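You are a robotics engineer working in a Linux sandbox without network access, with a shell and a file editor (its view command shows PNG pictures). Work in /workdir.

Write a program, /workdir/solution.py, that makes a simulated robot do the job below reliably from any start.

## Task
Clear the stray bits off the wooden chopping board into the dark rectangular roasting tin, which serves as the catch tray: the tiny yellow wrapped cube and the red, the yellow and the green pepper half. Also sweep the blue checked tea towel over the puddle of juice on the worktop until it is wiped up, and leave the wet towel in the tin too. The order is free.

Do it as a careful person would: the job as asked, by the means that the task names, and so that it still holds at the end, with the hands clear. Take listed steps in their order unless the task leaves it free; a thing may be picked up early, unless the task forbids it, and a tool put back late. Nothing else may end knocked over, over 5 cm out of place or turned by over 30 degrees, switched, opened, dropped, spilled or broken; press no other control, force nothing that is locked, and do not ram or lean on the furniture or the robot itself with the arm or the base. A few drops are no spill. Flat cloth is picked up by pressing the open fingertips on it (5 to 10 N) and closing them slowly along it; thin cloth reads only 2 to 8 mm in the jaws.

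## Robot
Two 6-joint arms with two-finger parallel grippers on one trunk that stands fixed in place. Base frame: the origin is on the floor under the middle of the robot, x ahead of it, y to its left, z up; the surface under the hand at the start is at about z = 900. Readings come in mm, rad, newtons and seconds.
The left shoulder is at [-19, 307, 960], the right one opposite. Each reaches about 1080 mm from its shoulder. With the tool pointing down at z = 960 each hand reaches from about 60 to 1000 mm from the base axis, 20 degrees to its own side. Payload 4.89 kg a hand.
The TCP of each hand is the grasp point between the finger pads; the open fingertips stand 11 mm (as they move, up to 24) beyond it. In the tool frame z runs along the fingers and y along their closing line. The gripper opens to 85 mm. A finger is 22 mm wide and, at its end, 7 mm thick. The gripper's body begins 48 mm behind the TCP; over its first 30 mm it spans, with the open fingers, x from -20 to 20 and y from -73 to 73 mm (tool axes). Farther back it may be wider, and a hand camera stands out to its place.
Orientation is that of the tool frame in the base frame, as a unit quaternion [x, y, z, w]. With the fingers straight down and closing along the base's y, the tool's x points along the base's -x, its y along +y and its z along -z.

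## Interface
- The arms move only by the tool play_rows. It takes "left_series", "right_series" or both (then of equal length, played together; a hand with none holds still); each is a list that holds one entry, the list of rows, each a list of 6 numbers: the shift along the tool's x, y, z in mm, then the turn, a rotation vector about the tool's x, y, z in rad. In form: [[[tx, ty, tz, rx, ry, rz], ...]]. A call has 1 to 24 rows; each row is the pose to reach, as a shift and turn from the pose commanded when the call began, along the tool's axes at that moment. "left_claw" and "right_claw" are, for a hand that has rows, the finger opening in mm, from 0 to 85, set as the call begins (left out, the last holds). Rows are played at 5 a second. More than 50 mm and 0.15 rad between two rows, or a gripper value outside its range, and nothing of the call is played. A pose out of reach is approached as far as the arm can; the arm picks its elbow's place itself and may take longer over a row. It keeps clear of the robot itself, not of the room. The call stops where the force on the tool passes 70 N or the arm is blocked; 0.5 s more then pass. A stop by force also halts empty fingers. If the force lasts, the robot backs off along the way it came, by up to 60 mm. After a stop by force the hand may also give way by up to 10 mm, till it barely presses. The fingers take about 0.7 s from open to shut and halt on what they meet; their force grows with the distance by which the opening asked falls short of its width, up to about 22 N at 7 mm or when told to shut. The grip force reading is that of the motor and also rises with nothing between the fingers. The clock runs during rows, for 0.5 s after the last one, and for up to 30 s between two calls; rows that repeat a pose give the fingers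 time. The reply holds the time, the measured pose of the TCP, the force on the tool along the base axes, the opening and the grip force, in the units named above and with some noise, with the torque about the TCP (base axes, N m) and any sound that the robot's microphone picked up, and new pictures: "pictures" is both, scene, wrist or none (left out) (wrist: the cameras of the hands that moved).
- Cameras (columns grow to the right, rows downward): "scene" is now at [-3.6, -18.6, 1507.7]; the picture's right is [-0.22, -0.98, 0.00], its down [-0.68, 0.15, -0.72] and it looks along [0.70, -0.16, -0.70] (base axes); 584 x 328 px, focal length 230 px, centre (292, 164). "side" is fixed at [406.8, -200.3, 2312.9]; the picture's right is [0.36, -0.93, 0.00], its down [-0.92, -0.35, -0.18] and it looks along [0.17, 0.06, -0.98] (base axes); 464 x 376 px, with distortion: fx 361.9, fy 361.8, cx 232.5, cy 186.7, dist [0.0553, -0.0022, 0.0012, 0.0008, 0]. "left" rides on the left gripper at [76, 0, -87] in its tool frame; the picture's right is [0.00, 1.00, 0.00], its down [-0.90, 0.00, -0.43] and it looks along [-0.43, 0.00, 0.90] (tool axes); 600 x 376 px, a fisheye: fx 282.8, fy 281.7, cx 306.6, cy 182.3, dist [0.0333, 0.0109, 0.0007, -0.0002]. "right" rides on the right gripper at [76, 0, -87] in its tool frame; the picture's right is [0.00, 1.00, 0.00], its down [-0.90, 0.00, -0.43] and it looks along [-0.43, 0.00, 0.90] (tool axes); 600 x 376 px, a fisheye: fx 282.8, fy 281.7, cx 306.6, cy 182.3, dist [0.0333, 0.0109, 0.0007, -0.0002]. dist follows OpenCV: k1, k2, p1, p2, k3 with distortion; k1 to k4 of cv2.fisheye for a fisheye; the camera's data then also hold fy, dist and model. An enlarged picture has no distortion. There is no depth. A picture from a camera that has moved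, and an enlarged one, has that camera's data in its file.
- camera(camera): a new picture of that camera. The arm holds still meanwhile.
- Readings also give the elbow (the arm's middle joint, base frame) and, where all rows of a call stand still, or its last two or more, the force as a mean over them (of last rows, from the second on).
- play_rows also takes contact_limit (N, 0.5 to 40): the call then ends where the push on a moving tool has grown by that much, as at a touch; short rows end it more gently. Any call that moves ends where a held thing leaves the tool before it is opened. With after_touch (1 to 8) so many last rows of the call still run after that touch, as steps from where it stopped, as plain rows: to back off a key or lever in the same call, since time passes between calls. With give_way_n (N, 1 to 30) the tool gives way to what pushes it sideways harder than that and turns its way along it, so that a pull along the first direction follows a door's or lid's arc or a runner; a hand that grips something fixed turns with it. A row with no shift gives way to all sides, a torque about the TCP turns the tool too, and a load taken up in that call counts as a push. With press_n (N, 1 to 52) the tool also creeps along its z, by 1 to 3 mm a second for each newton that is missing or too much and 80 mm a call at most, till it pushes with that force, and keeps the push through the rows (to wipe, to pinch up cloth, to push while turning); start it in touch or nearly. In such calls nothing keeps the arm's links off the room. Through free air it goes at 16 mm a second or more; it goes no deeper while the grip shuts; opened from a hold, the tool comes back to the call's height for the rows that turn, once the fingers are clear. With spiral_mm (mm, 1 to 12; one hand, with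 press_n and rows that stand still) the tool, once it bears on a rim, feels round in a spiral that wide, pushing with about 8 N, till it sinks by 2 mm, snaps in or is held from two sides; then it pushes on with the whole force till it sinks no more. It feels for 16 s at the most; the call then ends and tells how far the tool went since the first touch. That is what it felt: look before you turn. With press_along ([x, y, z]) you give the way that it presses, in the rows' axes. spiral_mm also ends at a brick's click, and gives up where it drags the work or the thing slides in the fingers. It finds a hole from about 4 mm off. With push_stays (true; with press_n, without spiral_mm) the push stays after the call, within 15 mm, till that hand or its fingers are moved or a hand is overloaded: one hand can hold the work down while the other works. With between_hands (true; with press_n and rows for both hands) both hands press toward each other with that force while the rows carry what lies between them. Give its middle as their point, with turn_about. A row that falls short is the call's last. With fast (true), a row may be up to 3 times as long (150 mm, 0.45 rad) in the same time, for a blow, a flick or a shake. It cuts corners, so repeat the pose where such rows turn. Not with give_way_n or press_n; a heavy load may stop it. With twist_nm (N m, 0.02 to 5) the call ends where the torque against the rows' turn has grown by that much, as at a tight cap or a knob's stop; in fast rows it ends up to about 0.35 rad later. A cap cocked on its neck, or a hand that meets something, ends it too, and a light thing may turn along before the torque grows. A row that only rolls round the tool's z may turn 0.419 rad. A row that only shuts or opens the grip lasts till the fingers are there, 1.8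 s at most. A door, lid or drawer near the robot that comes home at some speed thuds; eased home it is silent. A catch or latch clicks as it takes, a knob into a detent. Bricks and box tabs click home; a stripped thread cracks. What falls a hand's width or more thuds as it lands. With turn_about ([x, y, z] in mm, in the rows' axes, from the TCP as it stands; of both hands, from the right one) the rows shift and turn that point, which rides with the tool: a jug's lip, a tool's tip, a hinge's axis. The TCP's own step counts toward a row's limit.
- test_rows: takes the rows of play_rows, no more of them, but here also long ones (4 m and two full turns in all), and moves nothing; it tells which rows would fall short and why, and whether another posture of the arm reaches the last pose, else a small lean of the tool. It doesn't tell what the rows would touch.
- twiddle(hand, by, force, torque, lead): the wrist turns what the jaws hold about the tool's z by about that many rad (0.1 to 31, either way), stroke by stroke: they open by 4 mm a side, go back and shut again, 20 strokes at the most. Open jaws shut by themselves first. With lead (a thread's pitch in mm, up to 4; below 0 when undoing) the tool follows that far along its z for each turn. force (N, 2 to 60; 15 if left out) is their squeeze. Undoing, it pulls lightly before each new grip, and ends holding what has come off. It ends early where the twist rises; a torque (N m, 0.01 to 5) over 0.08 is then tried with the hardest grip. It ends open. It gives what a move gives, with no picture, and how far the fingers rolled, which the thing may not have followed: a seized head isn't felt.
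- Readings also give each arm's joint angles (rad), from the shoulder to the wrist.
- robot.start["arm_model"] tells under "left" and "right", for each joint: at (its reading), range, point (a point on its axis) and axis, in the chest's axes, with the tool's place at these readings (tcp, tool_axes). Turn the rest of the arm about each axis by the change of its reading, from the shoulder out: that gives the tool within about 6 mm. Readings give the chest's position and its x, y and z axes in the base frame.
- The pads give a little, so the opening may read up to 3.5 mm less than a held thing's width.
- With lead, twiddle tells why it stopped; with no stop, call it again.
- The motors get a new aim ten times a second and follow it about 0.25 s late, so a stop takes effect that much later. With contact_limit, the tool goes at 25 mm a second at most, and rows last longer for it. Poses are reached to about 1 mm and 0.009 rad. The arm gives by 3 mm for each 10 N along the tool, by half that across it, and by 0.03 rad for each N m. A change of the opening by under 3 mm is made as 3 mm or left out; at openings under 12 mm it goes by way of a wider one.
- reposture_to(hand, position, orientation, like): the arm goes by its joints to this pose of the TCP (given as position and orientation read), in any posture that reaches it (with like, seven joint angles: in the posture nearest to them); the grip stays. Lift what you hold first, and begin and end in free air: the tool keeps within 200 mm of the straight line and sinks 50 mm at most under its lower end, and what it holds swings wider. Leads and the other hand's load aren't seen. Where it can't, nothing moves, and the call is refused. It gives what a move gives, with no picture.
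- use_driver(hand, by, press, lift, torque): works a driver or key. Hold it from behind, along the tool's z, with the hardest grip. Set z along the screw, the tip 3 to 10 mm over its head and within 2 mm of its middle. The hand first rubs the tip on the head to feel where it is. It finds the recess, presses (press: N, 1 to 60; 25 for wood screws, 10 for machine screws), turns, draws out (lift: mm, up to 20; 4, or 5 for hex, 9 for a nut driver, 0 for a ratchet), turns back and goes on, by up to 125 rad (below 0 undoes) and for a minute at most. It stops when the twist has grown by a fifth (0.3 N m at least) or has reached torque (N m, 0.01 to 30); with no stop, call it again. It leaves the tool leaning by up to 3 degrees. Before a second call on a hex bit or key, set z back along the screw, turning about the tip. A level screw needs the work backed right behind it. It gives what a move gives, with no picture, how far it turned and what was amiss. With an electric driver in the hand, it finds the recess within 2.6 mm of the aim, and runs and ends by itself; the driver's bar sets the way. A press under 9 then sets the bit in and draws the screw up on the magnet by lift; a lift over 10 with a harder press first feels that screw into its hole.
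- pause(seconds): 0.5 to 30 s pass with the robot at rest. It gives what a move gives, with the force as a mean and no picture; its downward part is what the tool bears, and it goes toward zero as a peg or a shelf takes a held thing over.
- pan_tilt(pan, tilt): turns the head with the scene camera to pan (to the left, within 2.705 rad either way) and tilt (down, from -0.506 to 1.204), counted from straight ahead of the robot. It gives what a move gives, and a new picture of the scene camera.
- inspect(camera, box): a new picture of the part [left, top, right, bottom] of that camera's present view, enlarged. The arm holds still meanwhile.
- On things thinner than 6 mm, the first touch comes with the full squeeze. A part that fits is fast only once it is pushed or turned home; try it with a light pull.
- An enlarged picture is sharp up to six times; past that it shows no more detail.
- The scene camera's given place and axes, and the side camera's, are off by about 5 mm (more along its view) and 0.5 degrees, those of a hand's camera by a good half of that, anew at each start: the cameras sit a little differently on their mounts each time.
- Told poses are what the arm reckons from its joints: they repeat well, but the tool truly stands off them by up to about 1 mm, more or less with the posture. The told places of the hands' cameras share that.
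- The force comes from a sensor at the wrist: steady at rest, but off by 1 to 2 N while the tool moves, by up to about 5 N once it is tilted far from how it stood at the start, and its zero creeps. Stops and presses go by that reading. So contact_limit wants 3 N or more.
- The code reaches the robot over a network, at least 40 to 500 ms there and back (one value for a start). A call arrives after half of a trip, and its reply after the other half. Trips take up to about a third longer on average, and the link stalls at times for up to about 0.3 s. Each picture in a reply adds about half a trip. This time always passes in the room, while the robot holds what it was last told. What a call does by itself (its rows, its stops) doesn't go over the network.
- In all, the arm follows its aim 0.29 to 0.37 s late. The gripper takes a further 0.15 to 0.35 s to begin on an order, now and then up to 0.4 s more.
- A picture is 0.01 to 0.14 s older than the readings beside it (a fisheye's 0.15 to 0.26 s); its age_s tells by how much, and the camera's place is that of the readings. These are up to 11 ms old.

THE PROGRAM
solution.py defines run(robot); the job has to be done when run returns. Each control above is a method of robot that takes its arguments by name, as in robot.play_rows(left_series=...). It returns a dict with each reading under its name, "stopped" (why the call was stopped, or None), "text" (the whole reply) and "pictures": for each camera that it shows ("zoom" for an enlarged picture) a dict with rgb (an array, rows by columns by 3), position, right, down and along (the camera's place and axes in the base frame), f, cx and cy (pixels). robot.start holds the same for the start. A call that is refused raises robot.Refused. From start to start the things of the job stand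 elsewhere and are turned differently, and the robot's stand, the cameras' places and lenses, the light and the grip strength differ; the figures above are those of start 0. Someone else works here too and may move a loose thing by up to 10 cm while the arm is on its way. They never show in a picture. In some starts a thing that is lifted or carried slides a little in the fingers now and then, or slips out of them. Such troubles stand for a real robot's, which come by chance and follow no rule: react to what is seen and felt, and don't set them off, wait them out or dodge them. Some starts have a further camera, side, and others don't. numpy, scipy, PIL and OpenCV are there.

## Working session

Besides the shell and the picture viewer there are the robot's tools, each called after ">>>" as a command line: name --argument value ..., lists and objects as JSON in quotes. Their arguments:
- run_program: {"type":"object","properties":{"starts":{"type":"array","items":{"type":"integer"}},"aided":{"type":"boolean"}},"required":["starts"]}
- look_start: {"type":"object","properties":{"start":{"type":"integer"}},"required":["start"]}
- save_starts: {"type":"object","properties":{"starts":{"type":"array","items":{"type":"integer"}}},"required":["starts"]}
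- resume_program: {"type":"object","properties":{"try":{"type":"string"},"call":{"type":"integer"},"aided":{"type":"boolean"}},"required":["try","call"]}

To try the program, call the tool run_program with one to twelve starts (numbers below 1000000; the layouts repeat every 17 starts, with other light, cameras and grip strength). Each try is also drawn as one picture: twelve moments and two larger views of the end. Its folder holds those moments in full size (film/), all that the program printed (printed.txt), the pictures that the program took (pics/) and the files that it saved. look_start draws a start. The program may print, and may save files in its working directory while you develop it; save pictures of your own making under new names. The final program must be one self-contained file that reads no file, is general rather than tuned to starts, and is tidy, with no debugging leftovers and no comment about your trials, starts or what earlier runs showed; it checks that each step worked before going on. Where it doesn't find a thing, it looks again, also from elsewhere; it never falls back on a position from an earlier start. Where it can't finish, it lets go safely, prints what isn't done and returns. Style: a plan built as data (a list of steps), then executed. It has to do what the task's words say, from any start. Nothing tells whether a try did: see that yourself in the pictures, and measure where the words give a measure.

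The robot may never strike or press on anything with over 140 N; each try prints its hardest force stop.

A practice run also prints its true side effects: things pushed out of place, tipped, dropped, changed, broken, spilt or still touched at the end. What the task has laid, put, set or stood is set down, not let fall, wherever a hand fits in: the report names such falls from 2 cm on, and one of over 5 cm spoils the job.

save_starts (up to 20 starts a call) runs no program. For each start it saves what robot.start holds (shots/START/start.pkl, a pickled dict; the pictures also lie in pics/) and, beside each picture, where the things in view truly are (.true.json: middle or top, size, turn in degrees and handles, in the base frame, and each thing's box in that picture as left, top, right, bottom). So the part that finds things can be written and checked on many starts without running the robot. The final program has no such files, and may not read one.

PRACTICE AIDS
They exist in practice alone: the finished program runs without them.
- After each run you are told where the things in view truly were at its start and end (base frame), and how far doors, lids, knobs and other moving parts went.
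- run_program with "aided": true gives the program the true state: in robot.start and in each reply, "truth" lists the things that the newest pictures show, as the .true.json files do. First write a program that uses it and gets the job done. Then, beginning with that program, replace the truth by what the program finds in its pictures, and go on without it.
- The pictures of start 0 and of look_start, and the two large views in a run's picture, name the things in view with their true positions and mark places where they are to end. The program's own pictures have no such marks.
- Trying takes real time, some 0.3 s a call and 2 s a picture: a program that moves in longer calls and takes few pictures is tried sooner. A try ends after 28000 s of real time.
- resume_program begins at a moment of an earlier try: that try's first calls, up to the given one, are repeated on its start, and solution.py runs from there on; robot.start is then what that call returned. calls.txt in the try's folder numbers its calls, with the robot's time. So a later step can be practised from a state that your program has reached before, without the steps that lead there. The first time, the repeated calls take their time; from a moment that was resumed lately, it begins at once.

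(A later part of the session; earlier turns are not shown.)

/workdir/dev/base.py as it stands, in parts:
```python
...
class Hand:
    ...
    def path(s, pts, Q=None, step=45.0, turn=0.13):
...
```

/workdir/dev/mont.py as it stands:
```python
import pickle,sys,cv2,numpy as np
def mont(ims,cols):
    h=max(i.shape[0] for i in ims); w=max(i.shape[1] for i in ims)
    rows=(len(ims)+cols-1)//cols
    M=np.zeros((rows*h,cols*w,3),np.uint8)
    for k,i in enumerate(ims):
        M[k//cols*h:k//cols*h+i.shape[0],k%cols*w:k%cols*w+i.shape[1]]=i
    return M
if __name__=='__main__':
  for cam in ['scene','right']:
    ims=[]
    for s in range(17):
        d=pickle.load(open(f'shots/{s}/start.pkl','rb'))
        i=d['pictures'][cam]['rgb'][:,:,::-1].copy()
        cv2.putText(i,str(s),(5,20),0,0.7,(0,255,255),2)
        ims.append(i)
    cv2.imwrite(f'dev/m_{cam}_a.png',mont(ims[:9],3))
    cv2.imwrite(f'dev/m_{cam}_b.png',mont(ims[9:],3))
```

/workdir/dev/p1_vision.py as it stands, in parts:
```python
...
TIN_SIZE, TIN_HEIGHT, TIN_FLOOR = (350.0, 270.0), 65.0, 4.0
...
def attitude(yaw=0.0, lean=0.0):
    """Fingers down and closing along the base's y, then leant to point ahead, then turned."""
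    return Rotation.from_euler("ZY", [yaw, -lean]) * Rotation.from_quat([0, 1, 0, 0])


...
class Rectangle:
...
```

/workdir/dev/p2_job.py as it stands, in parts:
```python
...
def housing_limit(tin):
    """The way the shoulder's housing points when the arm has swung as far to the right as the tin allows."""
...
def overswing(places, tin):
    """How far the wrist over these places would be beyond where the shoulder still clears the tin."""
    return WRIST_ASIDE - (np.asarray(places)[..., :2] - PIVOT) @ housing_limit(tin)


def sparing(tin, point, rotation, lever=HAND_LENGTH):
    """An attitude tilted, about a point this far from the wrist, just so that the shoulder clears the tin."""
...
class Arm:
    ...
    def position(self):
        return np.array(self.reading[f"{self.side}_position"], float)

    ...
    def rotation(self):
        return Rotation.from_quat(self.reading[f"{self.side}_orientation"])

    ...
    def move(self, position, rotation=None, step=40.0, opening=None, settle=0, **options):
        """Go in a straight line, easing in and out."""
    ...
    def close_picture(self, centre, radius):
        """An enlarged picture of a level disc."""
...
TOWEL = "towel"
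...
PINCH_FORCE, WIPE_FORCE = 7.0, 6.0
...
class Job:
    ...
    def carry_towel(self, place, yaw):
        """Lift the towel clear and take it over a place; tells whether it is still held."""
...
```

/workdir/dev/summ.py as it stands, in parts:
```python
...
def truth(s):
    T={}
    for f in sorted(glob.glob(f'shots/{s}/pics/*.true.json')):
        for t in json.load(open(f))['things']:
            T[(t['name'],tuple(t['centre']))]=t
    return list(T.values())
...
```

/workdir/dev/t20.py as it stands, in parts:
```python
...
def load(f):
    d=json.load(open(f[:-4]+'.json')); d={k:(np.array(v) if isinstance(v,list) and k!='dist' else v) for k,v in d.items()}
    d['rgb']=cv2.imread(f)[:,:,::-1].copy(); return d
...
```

View /workdir/dev/v.png

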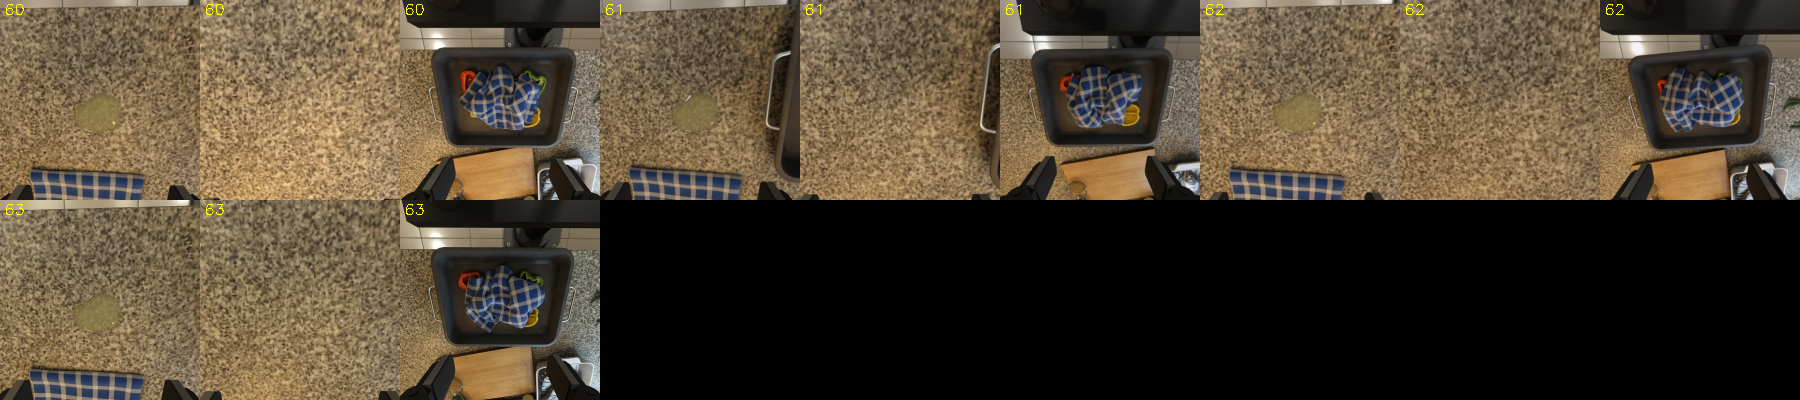

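```bash
cd /workdir && for s in 60 62 63; do echo "== $s"; sed -n '/== wipe/,/== lay/p' runs/019_start$s/trace.txt | grep -A9 "'claw': 0.0" | grep " t " | cut -c1-130; done; sed -n '111,136p' runs/019_start60/trace.txt | cut -c1-190; echo; for r in runs/015_start*; do sed -n '/== wipe/,/== lay/p' $r/trace.txt | grep "press': 6" | grep -o "op [0-9.]*" | tr '\n' ' '; echo; done
```

```text
== 60
132 t 306.1 [684.7, -677.7, 927.7] yaw -3 q1 -0.588 F [-0.1, -1.6, 6.4] op 13.1 g 34.7 {'press': 7.0, 'claw': 0.0}  
134 t 311.6 [477.8, -678.0, 927.5] yaw -3 q1 -0.834 F [1.9, 0.1, 6.4] op 13.1 g 34.9 {'press': 6.0}  
135 t 314.8 [360.1, -677.0, 933.5] yaw -1 q1 -0.838 F [1.4, -0.3, 1.3] op 8.7 g 29.3 {'press': 6.0}  
136 t 318.0 [473.8, -653.6, 929.6] yaw -3 q1 -0.794 F [-3.1, -0.5, 7.5] op 6.5 g 19.1 {'press': 6.0}  
137 t 321.2 [362.1, -650.3, 930.9] yaw -1 q1 -0.845 F [1.3, 0.7, 0.9] op 6.1 g 19.2 {'press': 6.0}  
138 t 324.5 [475.0, -626.4, 929.6] yaw -3 q1 -0.749 F [-3.8, -1.0, 7.1] op 6.1 g 19.5 {'press': 6.0}  
139 t 327.7 [361.6, -623.3, 929.9] yaw -2 q1 -0.841 F [0.8, -0.5, 2.9] op 6.1 g 19.4 {'press': 6.0}  
140 t 330.9 [475.0, -678.8, 929.6] yaw -3 q1 -0.831 F [-2.9, 1.0, 7.2] op 6.1 g 19.5 {'press': 6.0}  
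== 62
113 t 293.2 [685.6, -679.0, 927.5] yaw -2 q1 -0.592 F [1.5, 0.4, 7.3] op 13.2 g 39.6 {'press': 7.0, 'claw': 0.0}  
115 t 299.8 [475.9, -678.3, 930.8] yaw -1 q1 -0.74 F [0.9, 0.0, 3.8] op 7.1 g 38.4 {'press': 6.0}  
116 t 303.2 [360.2, -678.0, 934.0] yaw 2 q1 -0.737 F [1.3, 0.3, 0.7] op 5.7 g 31.6 {'press': 6.0}  
117 t 306.5 [471.5, -655.3, 930.4] yaw -1 q1 -0.744 F [-4.3, -1.2, 13.2] op 5.7 g 31.9 {'press': 6.0}  
118 t 309.8 [361.1, -651.5, 931.5] yaw 1 q1 -0.744 F [1.4, 0.1, 1.6] op 5.7 g 31.6 {'press': 6.0}  
119 t 313.2 [472.5, -628.1, 930.9] yaw -2 q1 -0.74 F [-2.3, -0.9, 9.1] op 5.7 g 31.5 {'press': 6.0}  
120 t 316.5 [361.9, -624.3, 931.8] yaw 0 q1 -0.742 F [1.9, -0.2, 0.7] op 5.7 g 30.8 {'press': 6.0}  
121 t 319.9 [472.8, -680.1, 929.9] yaw -1 q1 -0.74 F [-2.9, 1.5, 8.1] op 5.7 g 31.7 {'press': 6.0}  
== 63
114 t 267.4 [685.2, -679.6, 927.4] yaw -2 q1 -0.592 F [1.3, -1.6, 5.9] op 13.3 g 41.2 {'press': 7.0, 'claw': 0.0}  
116 t 273.1 [477.3, -679.7, 927.4] yaw -2 q1 -0.838 F [2.7, 0.7, 7.0] op 13.3 g 40.7 {'press': 6.0}  
117 t 276.4 [360.0, -677.4, 933.7] yaw 0 q1 -0.836 F [1.2, 0.8, 1.4] op 6.1 g 28.1 {'press': 6.0}  
118 t 279.6 [473.9, -655.2, 931.0] yaw -3 q1 -0.796 F [-3.7, -0.4, 7.3] op 6.1 g 27.6 {'press': 6.0}  
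119 t 282.8 [361.2, -650.1, 933.1] yaw -1 q1 -0.84 F [1.5, -0.1, 0.6] op 6.1 g 27.2 {'press': 6.0}  
120 t 286.0 [474.7, -627.7, 931.2] yaw -2 q1 -0.752 F [-3.6, -0.5, 7.3] op 6.1 g 27.1 {'press': 6.0}  
121 t 289.3 [361.9, -623.8, 932.3] yaw -2 q1 -0.843 F [1.8, -0.4, 1.7] op 5.7 g 27.0 {'press': 6.0}  
122 t 292.5 [474.4, -679.9, 931.3] yaw -2 q1 -0.833 F [-2.2, 1.2, 6.6] op 5.7 g 27.5 {'press': 6.0}  
== put the yellow pepper half in the tin
60 t 137.6 [680.2, -178.8, 1249.1] yaw 0 q1 0.168 F [-0.3, 0.4, -0.2] op 84.7 g 0.1 {'claw': 85.0}  
61 inspect {'camera': 'right', 'box': [162, 0, 450, 236]}
   (pk 15)
   # find_bits -> [yellow pepper half@[680.0, -178.0] a4188, green pepper half@[772.0, -298.0] a4704] 
   # plan_grasp -> Grasp([684.2, -177.9], yaw 6, lean 0.0, w 69.7, z 940.9, cost 27) 
62 t 141.4 [684.6, -178.4, 1045.2] yaw 6 q1 0.168 F [0.1, 0.2, 0.5] op 84.7 g 0.1 {'claw': 85.0}  
63 inspect {'camera': 'right', 'box': [174, 9, 435, 260]}
   (pk 16)
   # find_bits -> [yellow pepper half@[681.0, -179.0] a4119] 
   # plan_grasp -> Grasp([688.6, -178.5], yaw -3, lean 0.0, w 68.1, z 941.3, cost 32) 
64 t 144.2 [688.7, -178.7, 1030.6] yaw -3 q1 0.166 F [-0.5, 0.5, 0.4] op 84.7 g 0.0 {'claw': 85.0}  
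65 t 149.6 [688.9, -178.4, 941.1] yaw -3 q1 0.168 F [0.3, 0.7, 0.4] op 84.7 g 0.1 {'contact': 4}  
66 t 151.0 [688.8, -178.4, 941.2] yaw -3 q1 0.168 F [0.2, 0.7, 0.2] op 78.8 g 0.1 {'claw': 78.8}  
67 t 152.4 [688.8, -178.4, 941.2] yaw -3 q1 0.168 F [0.4, 0.6, 0.1] op 72.8 g 0.1 {'claw': 72.6}  
68 t 154.2 [688.8, -178.4, 941.2] yaw -3 q1 0.168 F [0.3, 0.4, 0.1] op 69.9 g 0.0 {'claw': 69.5}  
69 t 156.0 [688.8, -178.4, 941.2] yaw -3 q1 0.168 F [0.3, 0.7, 0.1] op 66.9 g 0.1 {'claw': 66.4}  
70 t 157.8 [688.8, -178.4, 941.2] yaw -3 q1 0.168 F [0.3, 0.7, 0.0] op 64.0 g 0.1 {'claw': 63.3}  
71 t 159.6 [688.8, -178.4, 941.2] yaw -3 q1 0.168 F [0.4, 0.6, 0.3] op 60.8 g 0.1 {'claw': 60.2}  
72 t 161.4 [688.8, -178.4, 941.2] yaw -3 q1 0.168 F [0.4, 0.4, 0.1] op 56.8 g 0.1 {'claw': 57.1}  
73 t 163.2 [688.8, -178.4, 941.2] yaw -3 q1 0.168 F [-0.1, 0.4, 0.0] op 54.0 g 0.0 {'claw': 54.0}  
74 t 165.0 [688.8, -178.4, 941.2] yaw -3 q1 0.168 F [0.4, 0.6, 0.1] op 50.7 g 0.0 {'claw': 50.9}  
75 t 167.2 [688.8, -178.4, 941.2] yaw -3 q1 0.168 F [0.1, 0.5, 0.2] op 66.9 g 0.0 {'claw': 66.7}  
76 t 169.6 [688.5, -178.7, 1020.2] yaw -3 q1 0.168 F [-0.3, -0.1, -1.0] op 66.9 g 0.1   
   # pick -> None 
77 t 172.6 [687.4, -178.3, 1249.4] yaw 0 q1 0.168 F [0.8, -0.1, -0.4] op 84.7 g 0.0 {'claw': 85.0}  

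op 14.8 op 14.5 op 14.5 op 14.5 op 14.5 op 14.5 op 14.5 
op 14.0 op 14.0 op 14.0 op 14.0 op 14.0 op 14.0 op 14.0 
op 14.0 op 14.0 op 14.0 op 14.0 op 14.0 op 14.0 op 14.0 
op 13.3 op 13.3 op 13.3 op 13.3 op 13.3 op 13.3 op 13.3 
op 14.0 op 14.0 op 14.0 op 14.0 op 14.0 op 14.0 op 14.0 
op 14.0 op 14.0 op 14.0 op 14.0 op 14.0 op 14.0 op 14.0 
op 13.2 op 13.2 op 13.2 op 13.2 op 13.2 op 13.2 op 13.2 
op 14.0 op 14.0 op 14.0 op 14.0 op 14.0 op 14.0 op 14.0 
op 14.5 op 14.5 op 14.5 op 14.5 op 14.5 op 14.5 op 14.5 
op 13.2 op 13.2 op 13.2 op 13.2 op 13.2 op 13.2 op 13.2 
op 13.6 op 13.6 op 13.6 op 13.6 op 13.6 op 13.6 op 13.6 
op 10.8 op 10.8 op 10.4 op 10.4 op 10.1 op 10.1 op 10.1 
```

```bash
cd /workdir; cat > dev/wipe_h.py <<'EOF'

class _W:
    def __init__(self, robot):
        self._r=robot; self.Refused=robot.Refused
        self.start=robot.camera(camera="right")
    def __getattr__(self,n): return getattr(self._r,n)
def run(robot):
    robot=_W(robot); job=Job(robot); arm=job.arm
    job.tin=Rectangle(np.array([364.,-297.]),math.radians(92),TIN_SIZE); job.holding=TOWEL; arm.asked_opening=0
    x,y=housing_limit(job.tin); yaw=math.atan2(y,x)
    ends=[np.array(e,float) for e in ((475,-630),(361,-630),(475,-603),(361,-603),(475,-576),(361,-576),(475,-630))]
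    def show(tag): print(tag,arm.reading["t"],arm.position,"yaw %.2f tilt %.2f"%(arm.yaw,math.acos(-arm.rotation.apply([0,0,1])[2])),arm.reading["right_contact_force"],"op",arm.opening,"g",arm.squeeze,"q1",arm.reading["right_joint angles"][0],arm.reading["stopped"])
    def rub(place,rot,**k):
        if VERTICAL: k["press_along"]=arm.rotation.inv().apply([0,0,-1]).tolist()
        arm.move([*place,arm.position[2]],rot,step=16,press_n=WIPE_FORCE,**k); show("rub")
    show("start")
    rub((arm.position[:2]+ends[0])/2,attitude(yaw))
    worst=max(ends,key=lambda e:overswing(e,job.tin))
    for k,e in enumerate(ends):
        rub(e,sparing(job.tin,worst if CONSTANT else e,attitude(yaw)))
        if k in (1,5): robot.camera(camera="side"); robot.camera(camera="right")
    job.carry_towel(job.tin.centre,0.0); show("carried")
    arm.close_picture([410,-600,900],130)
VERTICAL, CONSTANT = True, False
EOF
cat dev/p1_vision.py dev/p2_job.py dev/wipe_h.py > solution.py; sed -n 113,118p runs/019_start61/calls.txt
```

```text
113 269.5 s play_rows
114 272.8 s play_rows
115 274.8 s play_rows
116 275.2 s camera
117 280.4 s play_rows
118 283.6 s play_rows
```

>>> resume_program --try "019_start61" --call 115

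```text
start 61: the program crashed; ended at 276 s after 1 calls; force stops 0; side effects: tea towel is still touched; tea towel was laid on the spill, not wiped over it; picture: runs/020_start61/film.png
truly, at the start (base frame, mm): green pepper half middle [767.0, -245.0, 936.0], turned -148.0 degrees; roasting tin middle [369.0, -293.0, 932.0], turned -89.0 degrees; red pepper half middle [626.0, -223.0, 934.0], turned -46.0 degrees; yellow pepper half middle [681.0, -129.0, 933.0], turned -90.0 degrees; stock cube middle [620.0, -358.0, 923.0], turned -131.0 degrees; tea towel middle [690.0, -632.0, 903.0], its own corners [[853.0, -752.0, 901.0], [851.0, -747.0, 903.0], [844.0, -748.0, 904.0], [839.0, -748.0, 906.0]], 26% lying open; spring onion middle [380.0, 198.0, 904.0], turned -90.0 degrees; spring onion middle [452.0, 247.0, 904.0], turned -90.0 degrees; spring onion middle [425.0, 314.0, 905.0], turned -90.0 degrees
truly, at the end (base frame, mm): green pepper half middle [318.0, -212.0, 922.0], turned -170.0 degrees; roasting tin middle [369.0, -293.0, 932.0], turned -89.0 degrees; red pepper half middle [318.0, -379.0, 920.0], turned -111.0 degrees; yellow pepper half middle [406.0, -210.0, 919.0], turned -85.0 degrees; stock cube middle [410.0, -382.0, 909.0], turned -179.0 degrees; tea towel middle [691.0, -632.0, 905.0], its own corners [[840.0, -749.0, 901.0], [838.0, -744.0, 903.0], [831.0, -744.0, 904.0], [825.0, -743.0, 906.0]], 23% lying open; oil bowl middle [717.0, -394.0, 937.0], turned -90.0 degrees; paprika bowl middle [940.0, -650.0, 919.0], turned -90.0 degrees; pepper mill middle [900.0, -780.0, 990.0], turned -90.0 degrees; sunflower oil bottle middle [790.0, -860.0, 1036.0], turned -70.0 degrees; salt bowl middle [940.0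, -530.0, 919.0], turned -90.0 degrees; wrapped cucumber middle [876.0, -359.0, 937.0], turned -158.0 degrees; kitchen scale middle [490.0, -920.0, 909.0], turned -86.0 degrees; pepper bowl middle [1050.0, -650.0, 919.0], turned -90.0 degrees; top pan unit pan drawer middle [496.0, -904.0, 770.0], slid to 0.0 (shut 0.0, open 475.0); peeled onion middle [1051.0, -519.0, 928.0], turned -90.0 degrees
truly, parts that move: kitchen scale tare button slides from 0 (shut) to 2 (open) mm: -0 at the start, -0 to -0 on the way, -0 at the end; right middle cupboard door turns from 0 (shut) to 108 (open) degrees: 0 at the start, 0 to 0 on the way, 0 at the end; top pan unit pan drawer slides from 0 (shut) to 475 (open) mm: 0 at the start, 0 to 0 on the way, 0 at the end
Traceback (most recent call last):
  File "solution.py", line 1217, in run
    robot=_W(robot); job=Job(robot); arm=job.arm
                         ~~~^^^^^^^
  File "solution.py", line 704, in __init__
    self.arm = Arm(robot, "right")
               ~~~^^^^^^^^^^^^^^^^
  File "solution.py", line 576, in __init__
    self.asked_opening = self.opening
                         ^^^^^^^^^^^^
  File "solution.py", line 592, in opening
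    return self.reading[f"{self.side}_opening"]
           ~~~~~~~~~~~~^^^^^^^^^^^^^^^^^^^^^^^^
KeyError: 'right_opening'
```

```bash
cd /workdir && sed -i 's/self.start=robot.camera(camera="right")/self.start={**robot.start,"pictures":robot.camera(camera="right")["pictures"]}/' dev/wipe_h.py && cat dev/p1_vision.py dev/p2_job.py dev/wipe_h.py > solution.py
```

```text
(no output)
```

>>> resume_program --try "019_start61" --call 115

```text
start 61: the program ran to its end; ended at 315 s after 16 calls; force stops 0; side effects: tea towel is still touched; picture: runs/021_start61/film.png
truly, at the start (base frame, mm): green pepper half middle [767.0, -245.0, 936.0], turned -148.0 degrees; roasting tin middle [369.0, -293.0, 932.0], turned -89.0 degrees; red pepper half middle [626.0, -223.0, 934.0], turned -46.0 degrees; yellow pepper half middle [681.0, -129.0, 933.0], turned -90.0 degrees; stock cube middle [620.0, -358.0, 923.0], turned -131.0 degrees; tea towel middle [690.0, -632.0, 903.0], its own corners [[853.0, -752.0, 901.0], [851.0, -747.0, 903.0], [844.0, -748.0, 904.0], [839.0, -748.0, 906.0]], 26% lying open; spring onion middle [380.0, 198.0, 904.0], turned -90.0 degrees; spring onion middle [452.0, 247.0, 904.0], turned -90.0 degrees; spring onion middle [425.0, 314.0, 905.0], turned -90.0 degrees
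truly, at the end (base frame, mm): green pepper half middle [318.0, -212.0, 922.0], turned -170.0 degrees; roasting tin middle [369.0, -293.0, 932.0], turned -89.0 degrees; red pepper half middle [318.0, -379.0, 920.0], turned -111.0 degrees; yellow pepper half middle [406.0, -210.0, 919.0], turned -85.0 degrees; stock cube middle [410.0, -382.0, 909.0], turned -179.0 degrees; tea towel middle [363.0, -293.0, 1138.0], its own corners [[427.0, -298.0, 1045.0], [432.0, -300.0, 1051.0], [429.0, -310.0, 1057.0], [430.0, -313.0, 1065.0]], 8% lying open; spring onion middle [425.0, 314.0, 905.0], turned -90.0 degrees; spring onion middle [452.0, 247.0, 904.0], turned -90.0 degrees; spring onion middle [380.0, 198.0, 904.0], turned -90.0 degrees; teaspoon middle [410.0, 500.0, 907.0], turned -82.0 degrees
truly, parts that move: top pan unit pan drawer slides from 0 (shut) to 475 (open) mm: 0 at the start, 0 to 0 on the way, 0 at the end; kitchen scale tare button slides from 0 (shut) to 2 (open) mm: -0 at the start, -0 to -0 on the way, -0 at the end
start 274.8 [ 685.9 -631.2  927.4] yaw -0.04 tilt 0.01 [-0.5, -1.3, 7.1] op 14.4 g 23.2 q1 -0.527 None
rub 278.7 [ 581.3 -629.5  927.5] yaw 0.92 tilt 0.01 [2.6, -0.4, 6.2] op 12.8 g 19.4 q1 -0.625 None
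rub 281.7 [ 474.4 -629.5  929.1] yaw 0.93 tilt 0.21 [0.7, -0.1, 2.8] op 12.8 g 18.9 q1 -0.651 None
rub 285.0 [ 361.  -629.3  932. ] yaw 0.92 tilt 0.52 [-0.6, -1.1, 1.4] op 12.8 g 19.1 q1 -0.644 None
rub 289.4 [ 473.8 -603.4  934.1] yaw 0.92 tilt 0.12 [-2.2, -0.9, 0.2] op 12.4 g 18.1 q1 -0.651 None
rub 292.7 [ 362.2 -603.2  931. ] yaw 0.92 tilt 0.41 [-0.4, 0.0, 1.5] op 11.6 g 16.6 q1 -0.651 None
rub 295.9 [ 474.6 -576.4  932.2] yaw 0.92 tilt 0.03 [-2.3, -1.0, 1.9] op 5.2 g 25.3 q1 -0.649 None
rub 299.2 [ 361. -575.  933.] yaw 0.92 tilt 0.31 [0.4, -0.7, 1.9] op 5.2 g 24.5 q1 -0.654 None
rub 303.7 [ 474.9 -629.8  930.8] yaw 0.92 tilt 0.21 [-3.6, -0.3, 5.5] op 5.2 g 25.0 q1 -0.648 None
carried 313.9 [ 362.7 -297.4 1219.7] yaw 0.01 tilt 0.00 [-0.4, -0.2, -1.4] op 5.2 g 25.1 q1 -0.04 None
```

```bash
cd /workdir && sed -i 's/^VERTICAL, CONSTANT = .*/VERTICAL, CONSTANT = True, True/' dev/wipe_h.py && cat dev/p1_vision.py dev/p2_job.py dev/wipe_h.py > solution.py
```

```text
(no output)
```

>>> resume_program --try "019_start61" --call 115

```text
start 61: the program ran to its end; ended at 315 s after 16 calls; force stops 0; side effects: tea towel is still touched; picture: runs/022_start61/film.png
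truly, at the start (base frame, mm): green pepper half middle [767.0, -245.0, 936.0], turned -148.0 degrees; roasting tin middle [369.0, -293.0, 932.0], turned -89.0 degrees; red pepper half middle [626.0, -223.0, 934.0], turned -46.0 degrees; yellow pepper half middle [681.0, -129.0, 933.0], turned -90.0 degrees; stock cube middle [620.0, -358.0, 923.0], turned -131.0 degrees; tea towel middle [690.0, -632.0, 903.0], its own corners [[853.0, -752.0, 901.0], [851.0, -747.0, 903.0], [844.0, -748.0, 904.0], [839.0, -748.0, 906.0]], 26% lying open; spring onion middle [380.0, 198.0, 904.0], turned -90.0 degrees; spring onion middle [452.0, 247.0, 904.0], turned -90.0 degrees; spring onion middle [425.0, 314.0, 905.0], turned -90.0 degrees
truly, at the end (base frame, mm): green pepper half middle [318.0, -212.0, 922.0], turned -170.0 degrees; roasting tin middle [369.0, -293.0, 932.0], turned -89.0 degrees; red pepper half middle [318.0, -379.0, 920.0], turned -111.0 degrees; yellow pepper half middle [406.0, -210.0, 919.0], turned -85.0 degrees; stock cube middle [410.0, -382.0, 909.0], turned -179.0 degrees; tea towel middle [409.0, -397.0, 1058.0], its own corners [[522.0, -638.0, 912.0], [442.0, -555.0, 956.0], [415.0, -339.0, 1049.0], [434.0, -337.0, 1070.0]], 14% lying open; spring onion middle [425.0, 314.0, 905.0], turned -90.0 degrees; spring onion middle [452.0, 247.0, 904.0], turned -90.0 degrees; spring onion middle [380.0, 198.0, 904.0], turned -90.0 degrees; teaspoon middle [410.0, 500.0, 907.0], turned -82.0 degrees
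truly, parts that move: top pan unit pan drawer slides from 0 (shut) to 475 (open) mm: 0 at the start, 0 to 0 on the way, 0 at the end; kitchen scale tare button slides from 0 (shut) to 2 (open) mm: -0 at the start, -0 to -0 on the way, -0 at the end
start 274.8 [ 685.9 -631.2  927.4] yaw -0.04 tilt 0.01 [-0.5, -1.3, 7.1] op 14.4 g 23.2 q1 -0.527 None
rub 278.7 [ 581.3 -629.4  927.6] yaw 0.92 tilt 0.01 [1.5, -0.7, 5.2] op 12.8 g 19.3 q1 -0.625 None
rub 281.7 [ 475.4 -628.1  932.5] yaw 0.93 tilt 0.51 [-0.2, -0.8, 1.7] op 12.4 g 17.9 q1 -0.499 None
rub 285.0 [ 361.9 -629.9  930.4] yaw 0.92 tilt 0.51 [1.3, -0.3, 6.4] op 12.4 g 17.9 q1 -0.651 None
rub 289.5 [ 472.8 -603.6  929.2] yaw 0.92 tilt 0.52 [-4.4, -1.5, 6.8] op 12.0 g 17.4 q1 -0.456 None
rub 292.5 [ 363.  -602.8  929.3] yaw 0.92 tilt 0.51 [0.7, -0.8, 5.8] op 12.0 g 17.3 q1 -0.588 None
rub 295.8 [ 473.3 -575.9  928.9] yaw 0.92 tilt 0.52 [-4.6, -1.5, 8.0] op 12.0 g 17.7 q1 -0.401 None
rub 299.0 [ 362.9 -576.1  929.2] yaw 0.93 tilt 0.51 [1.3, -0.7, 6.0] op 12.0 g 17.6 q1 -0.525 None
rub 303.5 [ 473.5 -630.1  929. ] yaw 0.92 tilt 0.51 [-4.8, -0.3, 7.1] op 12.0 g 18.6 q1 -0.506 None
carried 314.2 [ 363.2 -297.6 1219. ] yaw 0.00 tilt 0.01 [0.2, -2.4, -2.8] op 3.6 g 25.1 q1 -0.038 None
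```

```bash
cd /workdir && ls runs/022_start61/pics | grep png | tr '\n' ' '; python - <<'EOF'
import cv2,glob,numpy as np,sys
sys.path.insert(0,'dev')
from mont import mont
ims=[]
for r in ('021','022'):
    for f in sorted(glob.glob(f'runs/{r}_start61/pics/*side.png'))[-2:]:
        ims.append(cv2.resize(cv2.imread(f)[40:260,220:464],(444,400)))
    for f in sorted(glob.glob(f'runs/{r}_start61/pics/*right.png'))[-2:]:
        ims.append(cv2.resize(cv2.imread(f)[:,90:510],(444,400)))
cv2.imwrite('dev/v.png',mont(ims,4))
EOF
for r in runs/015_start* runs/019_start*; do sed -n '/== wipe/,/== see that the w/p' $r/trace.txt | grep -A30 "press': 6" | grep -v "press'" | grep -o "op [0-9.]*" | tr '\n' ' '; echo; done
```

```text
147_right.png 151_side.png 152_right.png 158_side.png 159_right.png 164_zoom.png op 14.5 op 14.5 op 4.8 op 3.2 op 3.5 op 60.5 op 60.8 op 60.8 op 85.2 op  
op 10.5 op 10.5 op 10.5 op 4.3 op 4.3 op 4.3 op 60.5 op 60.5 op 60.5 op 85.0 op  
op 11.2 op 11.2 op 11.2 op 4.9 op 4.9 op 4.9 op 59.8 op 59.8 op 59.8 op 85.0 op  
op 13.3 op 13.3 op 13.3 op 4.4 op 4.4 op 4.4 op 60.4 op 60.4 op 60.4 op 85.2 op  
op 14.0 op 14.0 op 14.0 op 4.0 op 4.0 op 4.0 op 60.1 op 60.5 op 60.5 op 85.3 op  
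op 14.0 op 14.0 op 14.0 op 5.6 op 5.6 op 6.0 op 60.0 op 60.0 op 60.0 op 85.2 op  
op 10.5 op 10.5 op 10.5 op 4.8 op 4.8 op 4.8 op 60.1 op 60.1 op 60.1 op 85.3 op  
op 14.0 op 14.0 op 14.0 op 5.6 op 3.9 op 3.9 op 59.9 op 60.5 op 60.5 op 85.1 op  
op 11.1 op 11.1 op 11.1 op 4.8 op 4.8 op 4.8 op 60.5 op 60.5 op 60.5 op 85.3 op  
op 13.2 op 13.2 op 13.2 op 4.0 op 4.0 op 4.0 op 60.1 op 60.1 op 60.1 op 85.3 op  
op 10.7 op 10.7 op 10.7 op 4.3 op 4.3 op 4.9 op 60.0 op 60.0 op 60.0 op 84.7 op  
op 5.5 op 5.5 op 5.5 op 5.1 op 5.1 op 5.5 op 60.4 op 60.4 op 60.4 op 85.1 op  
op 6.1 op 6.1 op 6.1 op 5.1 op 5.1 op 5.1 op 60.0 op 60.0 op 60.0 op 85.1 op  
op 6.0 op 6.0 op 5.2 op 5.2 op 5.2 op 60.0 op 60.0 op 60.0 op 85.2 op  
op 5.7 op 5.7 op 5.7 op 5.7 op 5.7 op 5.7 op 60.1 op 60.1 op 60.1 op 85.3 op  
op 5.7 op 5.7 op 5.7 op 5.7 op 5.7 op 5.7 op 60.4 op 60.4 op 60.4 op 85.1 op  
```

View /workdir/dev/v.png

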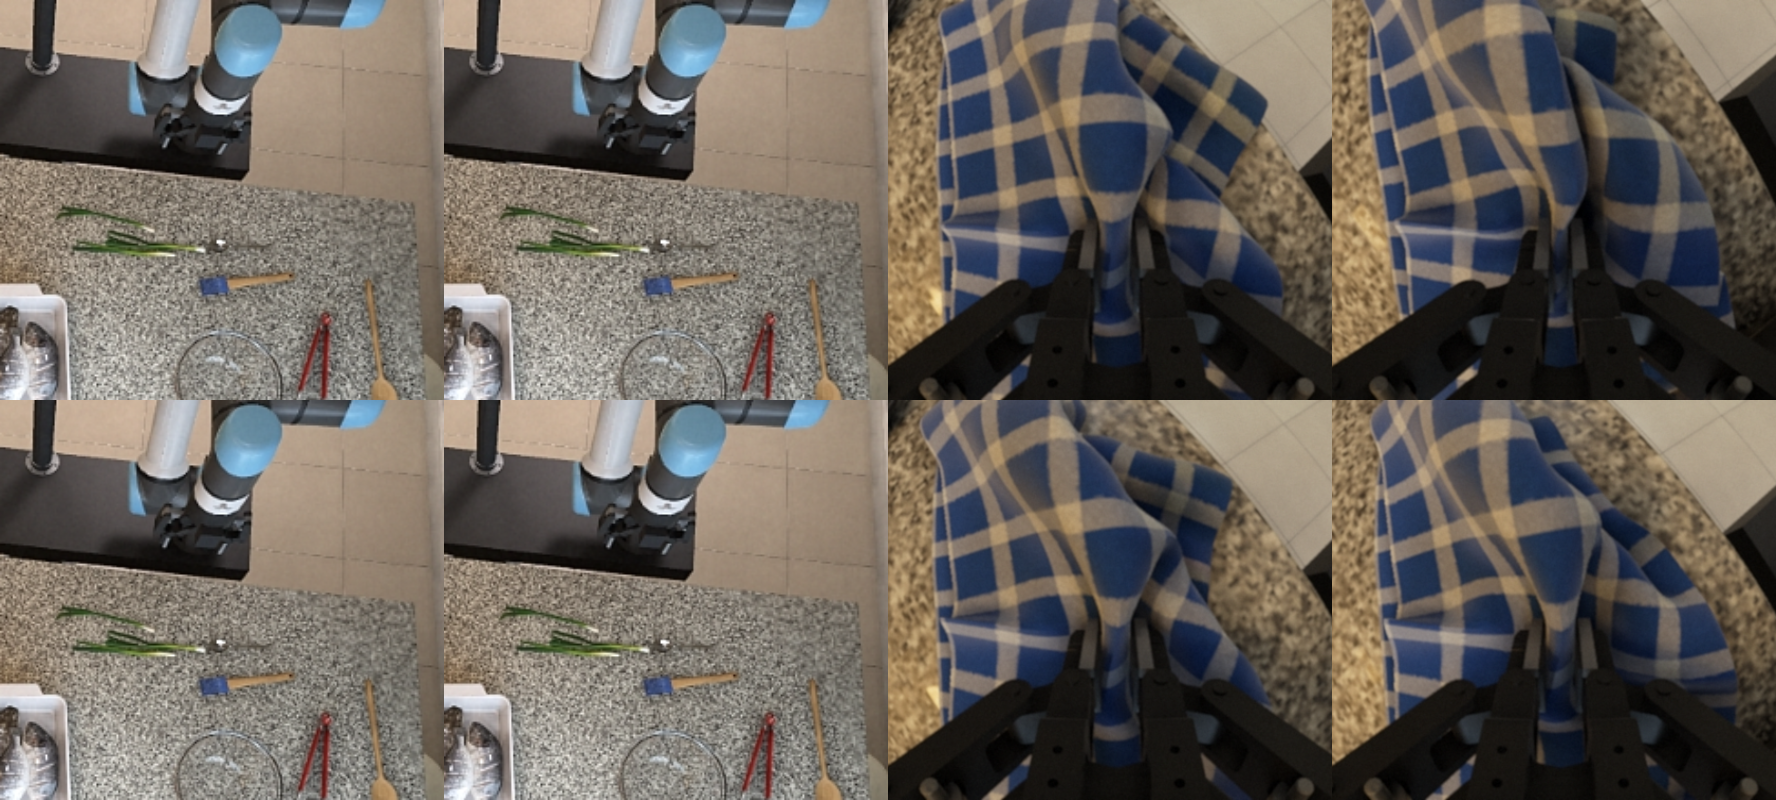

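```bash
cd /workdir; f=$(ls shots/1/pics/*scene*.true.json shots/1/*.true.json 2>/dev/null | head -1); head -c 700 $f; echo; python - <<'EOF'
import pickle
d=pickle.load(open('/workdir/runs/005_start1/truth.pkl','rb')); print(type(d), (d[:2] if isinstance(d,list) else list(d.items())[:2]))
EOF
```

```text
{"time_s": 0.0, "things": [{"name": "green pepper half", "centre": [776.0, -237.0, 936.0], "size": [89.0, 70.0, 36.0], "yaw": 97.0, "tilt": 0, "foot_top_z": [918.0, 954.0], "box": [312, 77, 330, 91]}, {"name": "roasting tin", "centre": [390.0, -250.0, 932.0], "size": [400.0, 270.0, 65.0], "yaw": -90.0, "tilt": 0, "foot_top_z": [900.0, 965.0], "handles": [[390.0, -53.0, 962.0], [390.0, -447.0, 962.0]], "box": [288, 115, 411, 188]}, {"name": "red pepper half", "centre": [680.0, -310.0, 934.0], "size": [66.0, 63.0, 31.0], "yaw": -97.0, "tilt": 0, "foot_top_z": [918.0, 949.0], "box": [333, 90, 349, 103]}, {"name": "yellow pepper half", "centre": [681.0, -179.0, 933.0], "size": [67.0, 73.0, 31.0]
<class 'dict'> [('green pepper half', {'name': 'green pepper half', 'centre': [776.0, -237.0, 936.0], 'size': [89.0, 70.0, 36.0], 'yaw': 97.0, 'tilt': 0, 'foot_top_z': [918.0, 954.0]}), ('roasting tin', {'name': 'roasting tin', 'centre': [390.0, -250.0, 932.0], 'size': [400.0, 270.0, 65.0], 'yaw': -90.0, 'tilt': 0, 'foot_top_z': [900.0, 965.0], 'handles': [[390.0, -53.0, 962.0], [390.0, -447.0, 962.0]]})]
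```

```bash
cd /workdir && cat > dev/audit.py <<'EOF'

# ---- dev audit: which things moved (aided runs only)
_T={}
def _note(r):
    tr=r.get("truth") or []
    if isinstance(tr,dict): tr=tr.get("things",tr)
    for t in (tr.values() if isinstance(tr,dict) else tr):
        if "centre" not in t: continue
        c=np.array(t["centre"]); L=_T.setdefault(t["name"],[])
        same=[e for e in L if t["name"] not in("spring onion","sea bream") and "tomato" not in t["name"] or np.linalg.norm(e[0]-c)<40]
        if same: same[0][2:]=[c,t.get("yaw",0)]
        else: L.append([c,t.get("yaw",0),c,t.get("yaw",0)])
class _A:
    def __init__(self,robot): self._r=robot; _note(robot.start)
    def __getattr__(self,n):
        f=getattr(self._r,n)
        if n in("start","Refused"): return f
        def g(**k):
            r=f(**k); _note(r); return r
        return g
_run2=run
def run(robot):
    robot=_A(robot)
    for pan in (-0.9,0.3): robot.pan_tilt(pan=pan,tilt=0.6)
    _run2(robot)
    for pan in (-0.9,0.3): robot.pan_tilt(pan=pan,tilt=0.6)
    robot.camera(camera="right")
    moved=[f"{n} {np.linalg.norm(e[0]-e[2]):.0f}mm {e[3]-e[1]:.0f}deg" for n,L in _T.items() for e in L if (np.linalg.norm(e[0]-e[2])>1.5 or abs(e[3]-e[1])>1) and not any(k in n for k in("pepper half","stock cube","towel"))]
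    print("things seen:",sum(map(len,_T.values())),"moved:",moved)
EOF
cat dev/p1_vision.py dev/p2_job.py dev/trace.py dev/audit.py > solution.py; python -m py_compile solution.py
```

```text
(no output)
```

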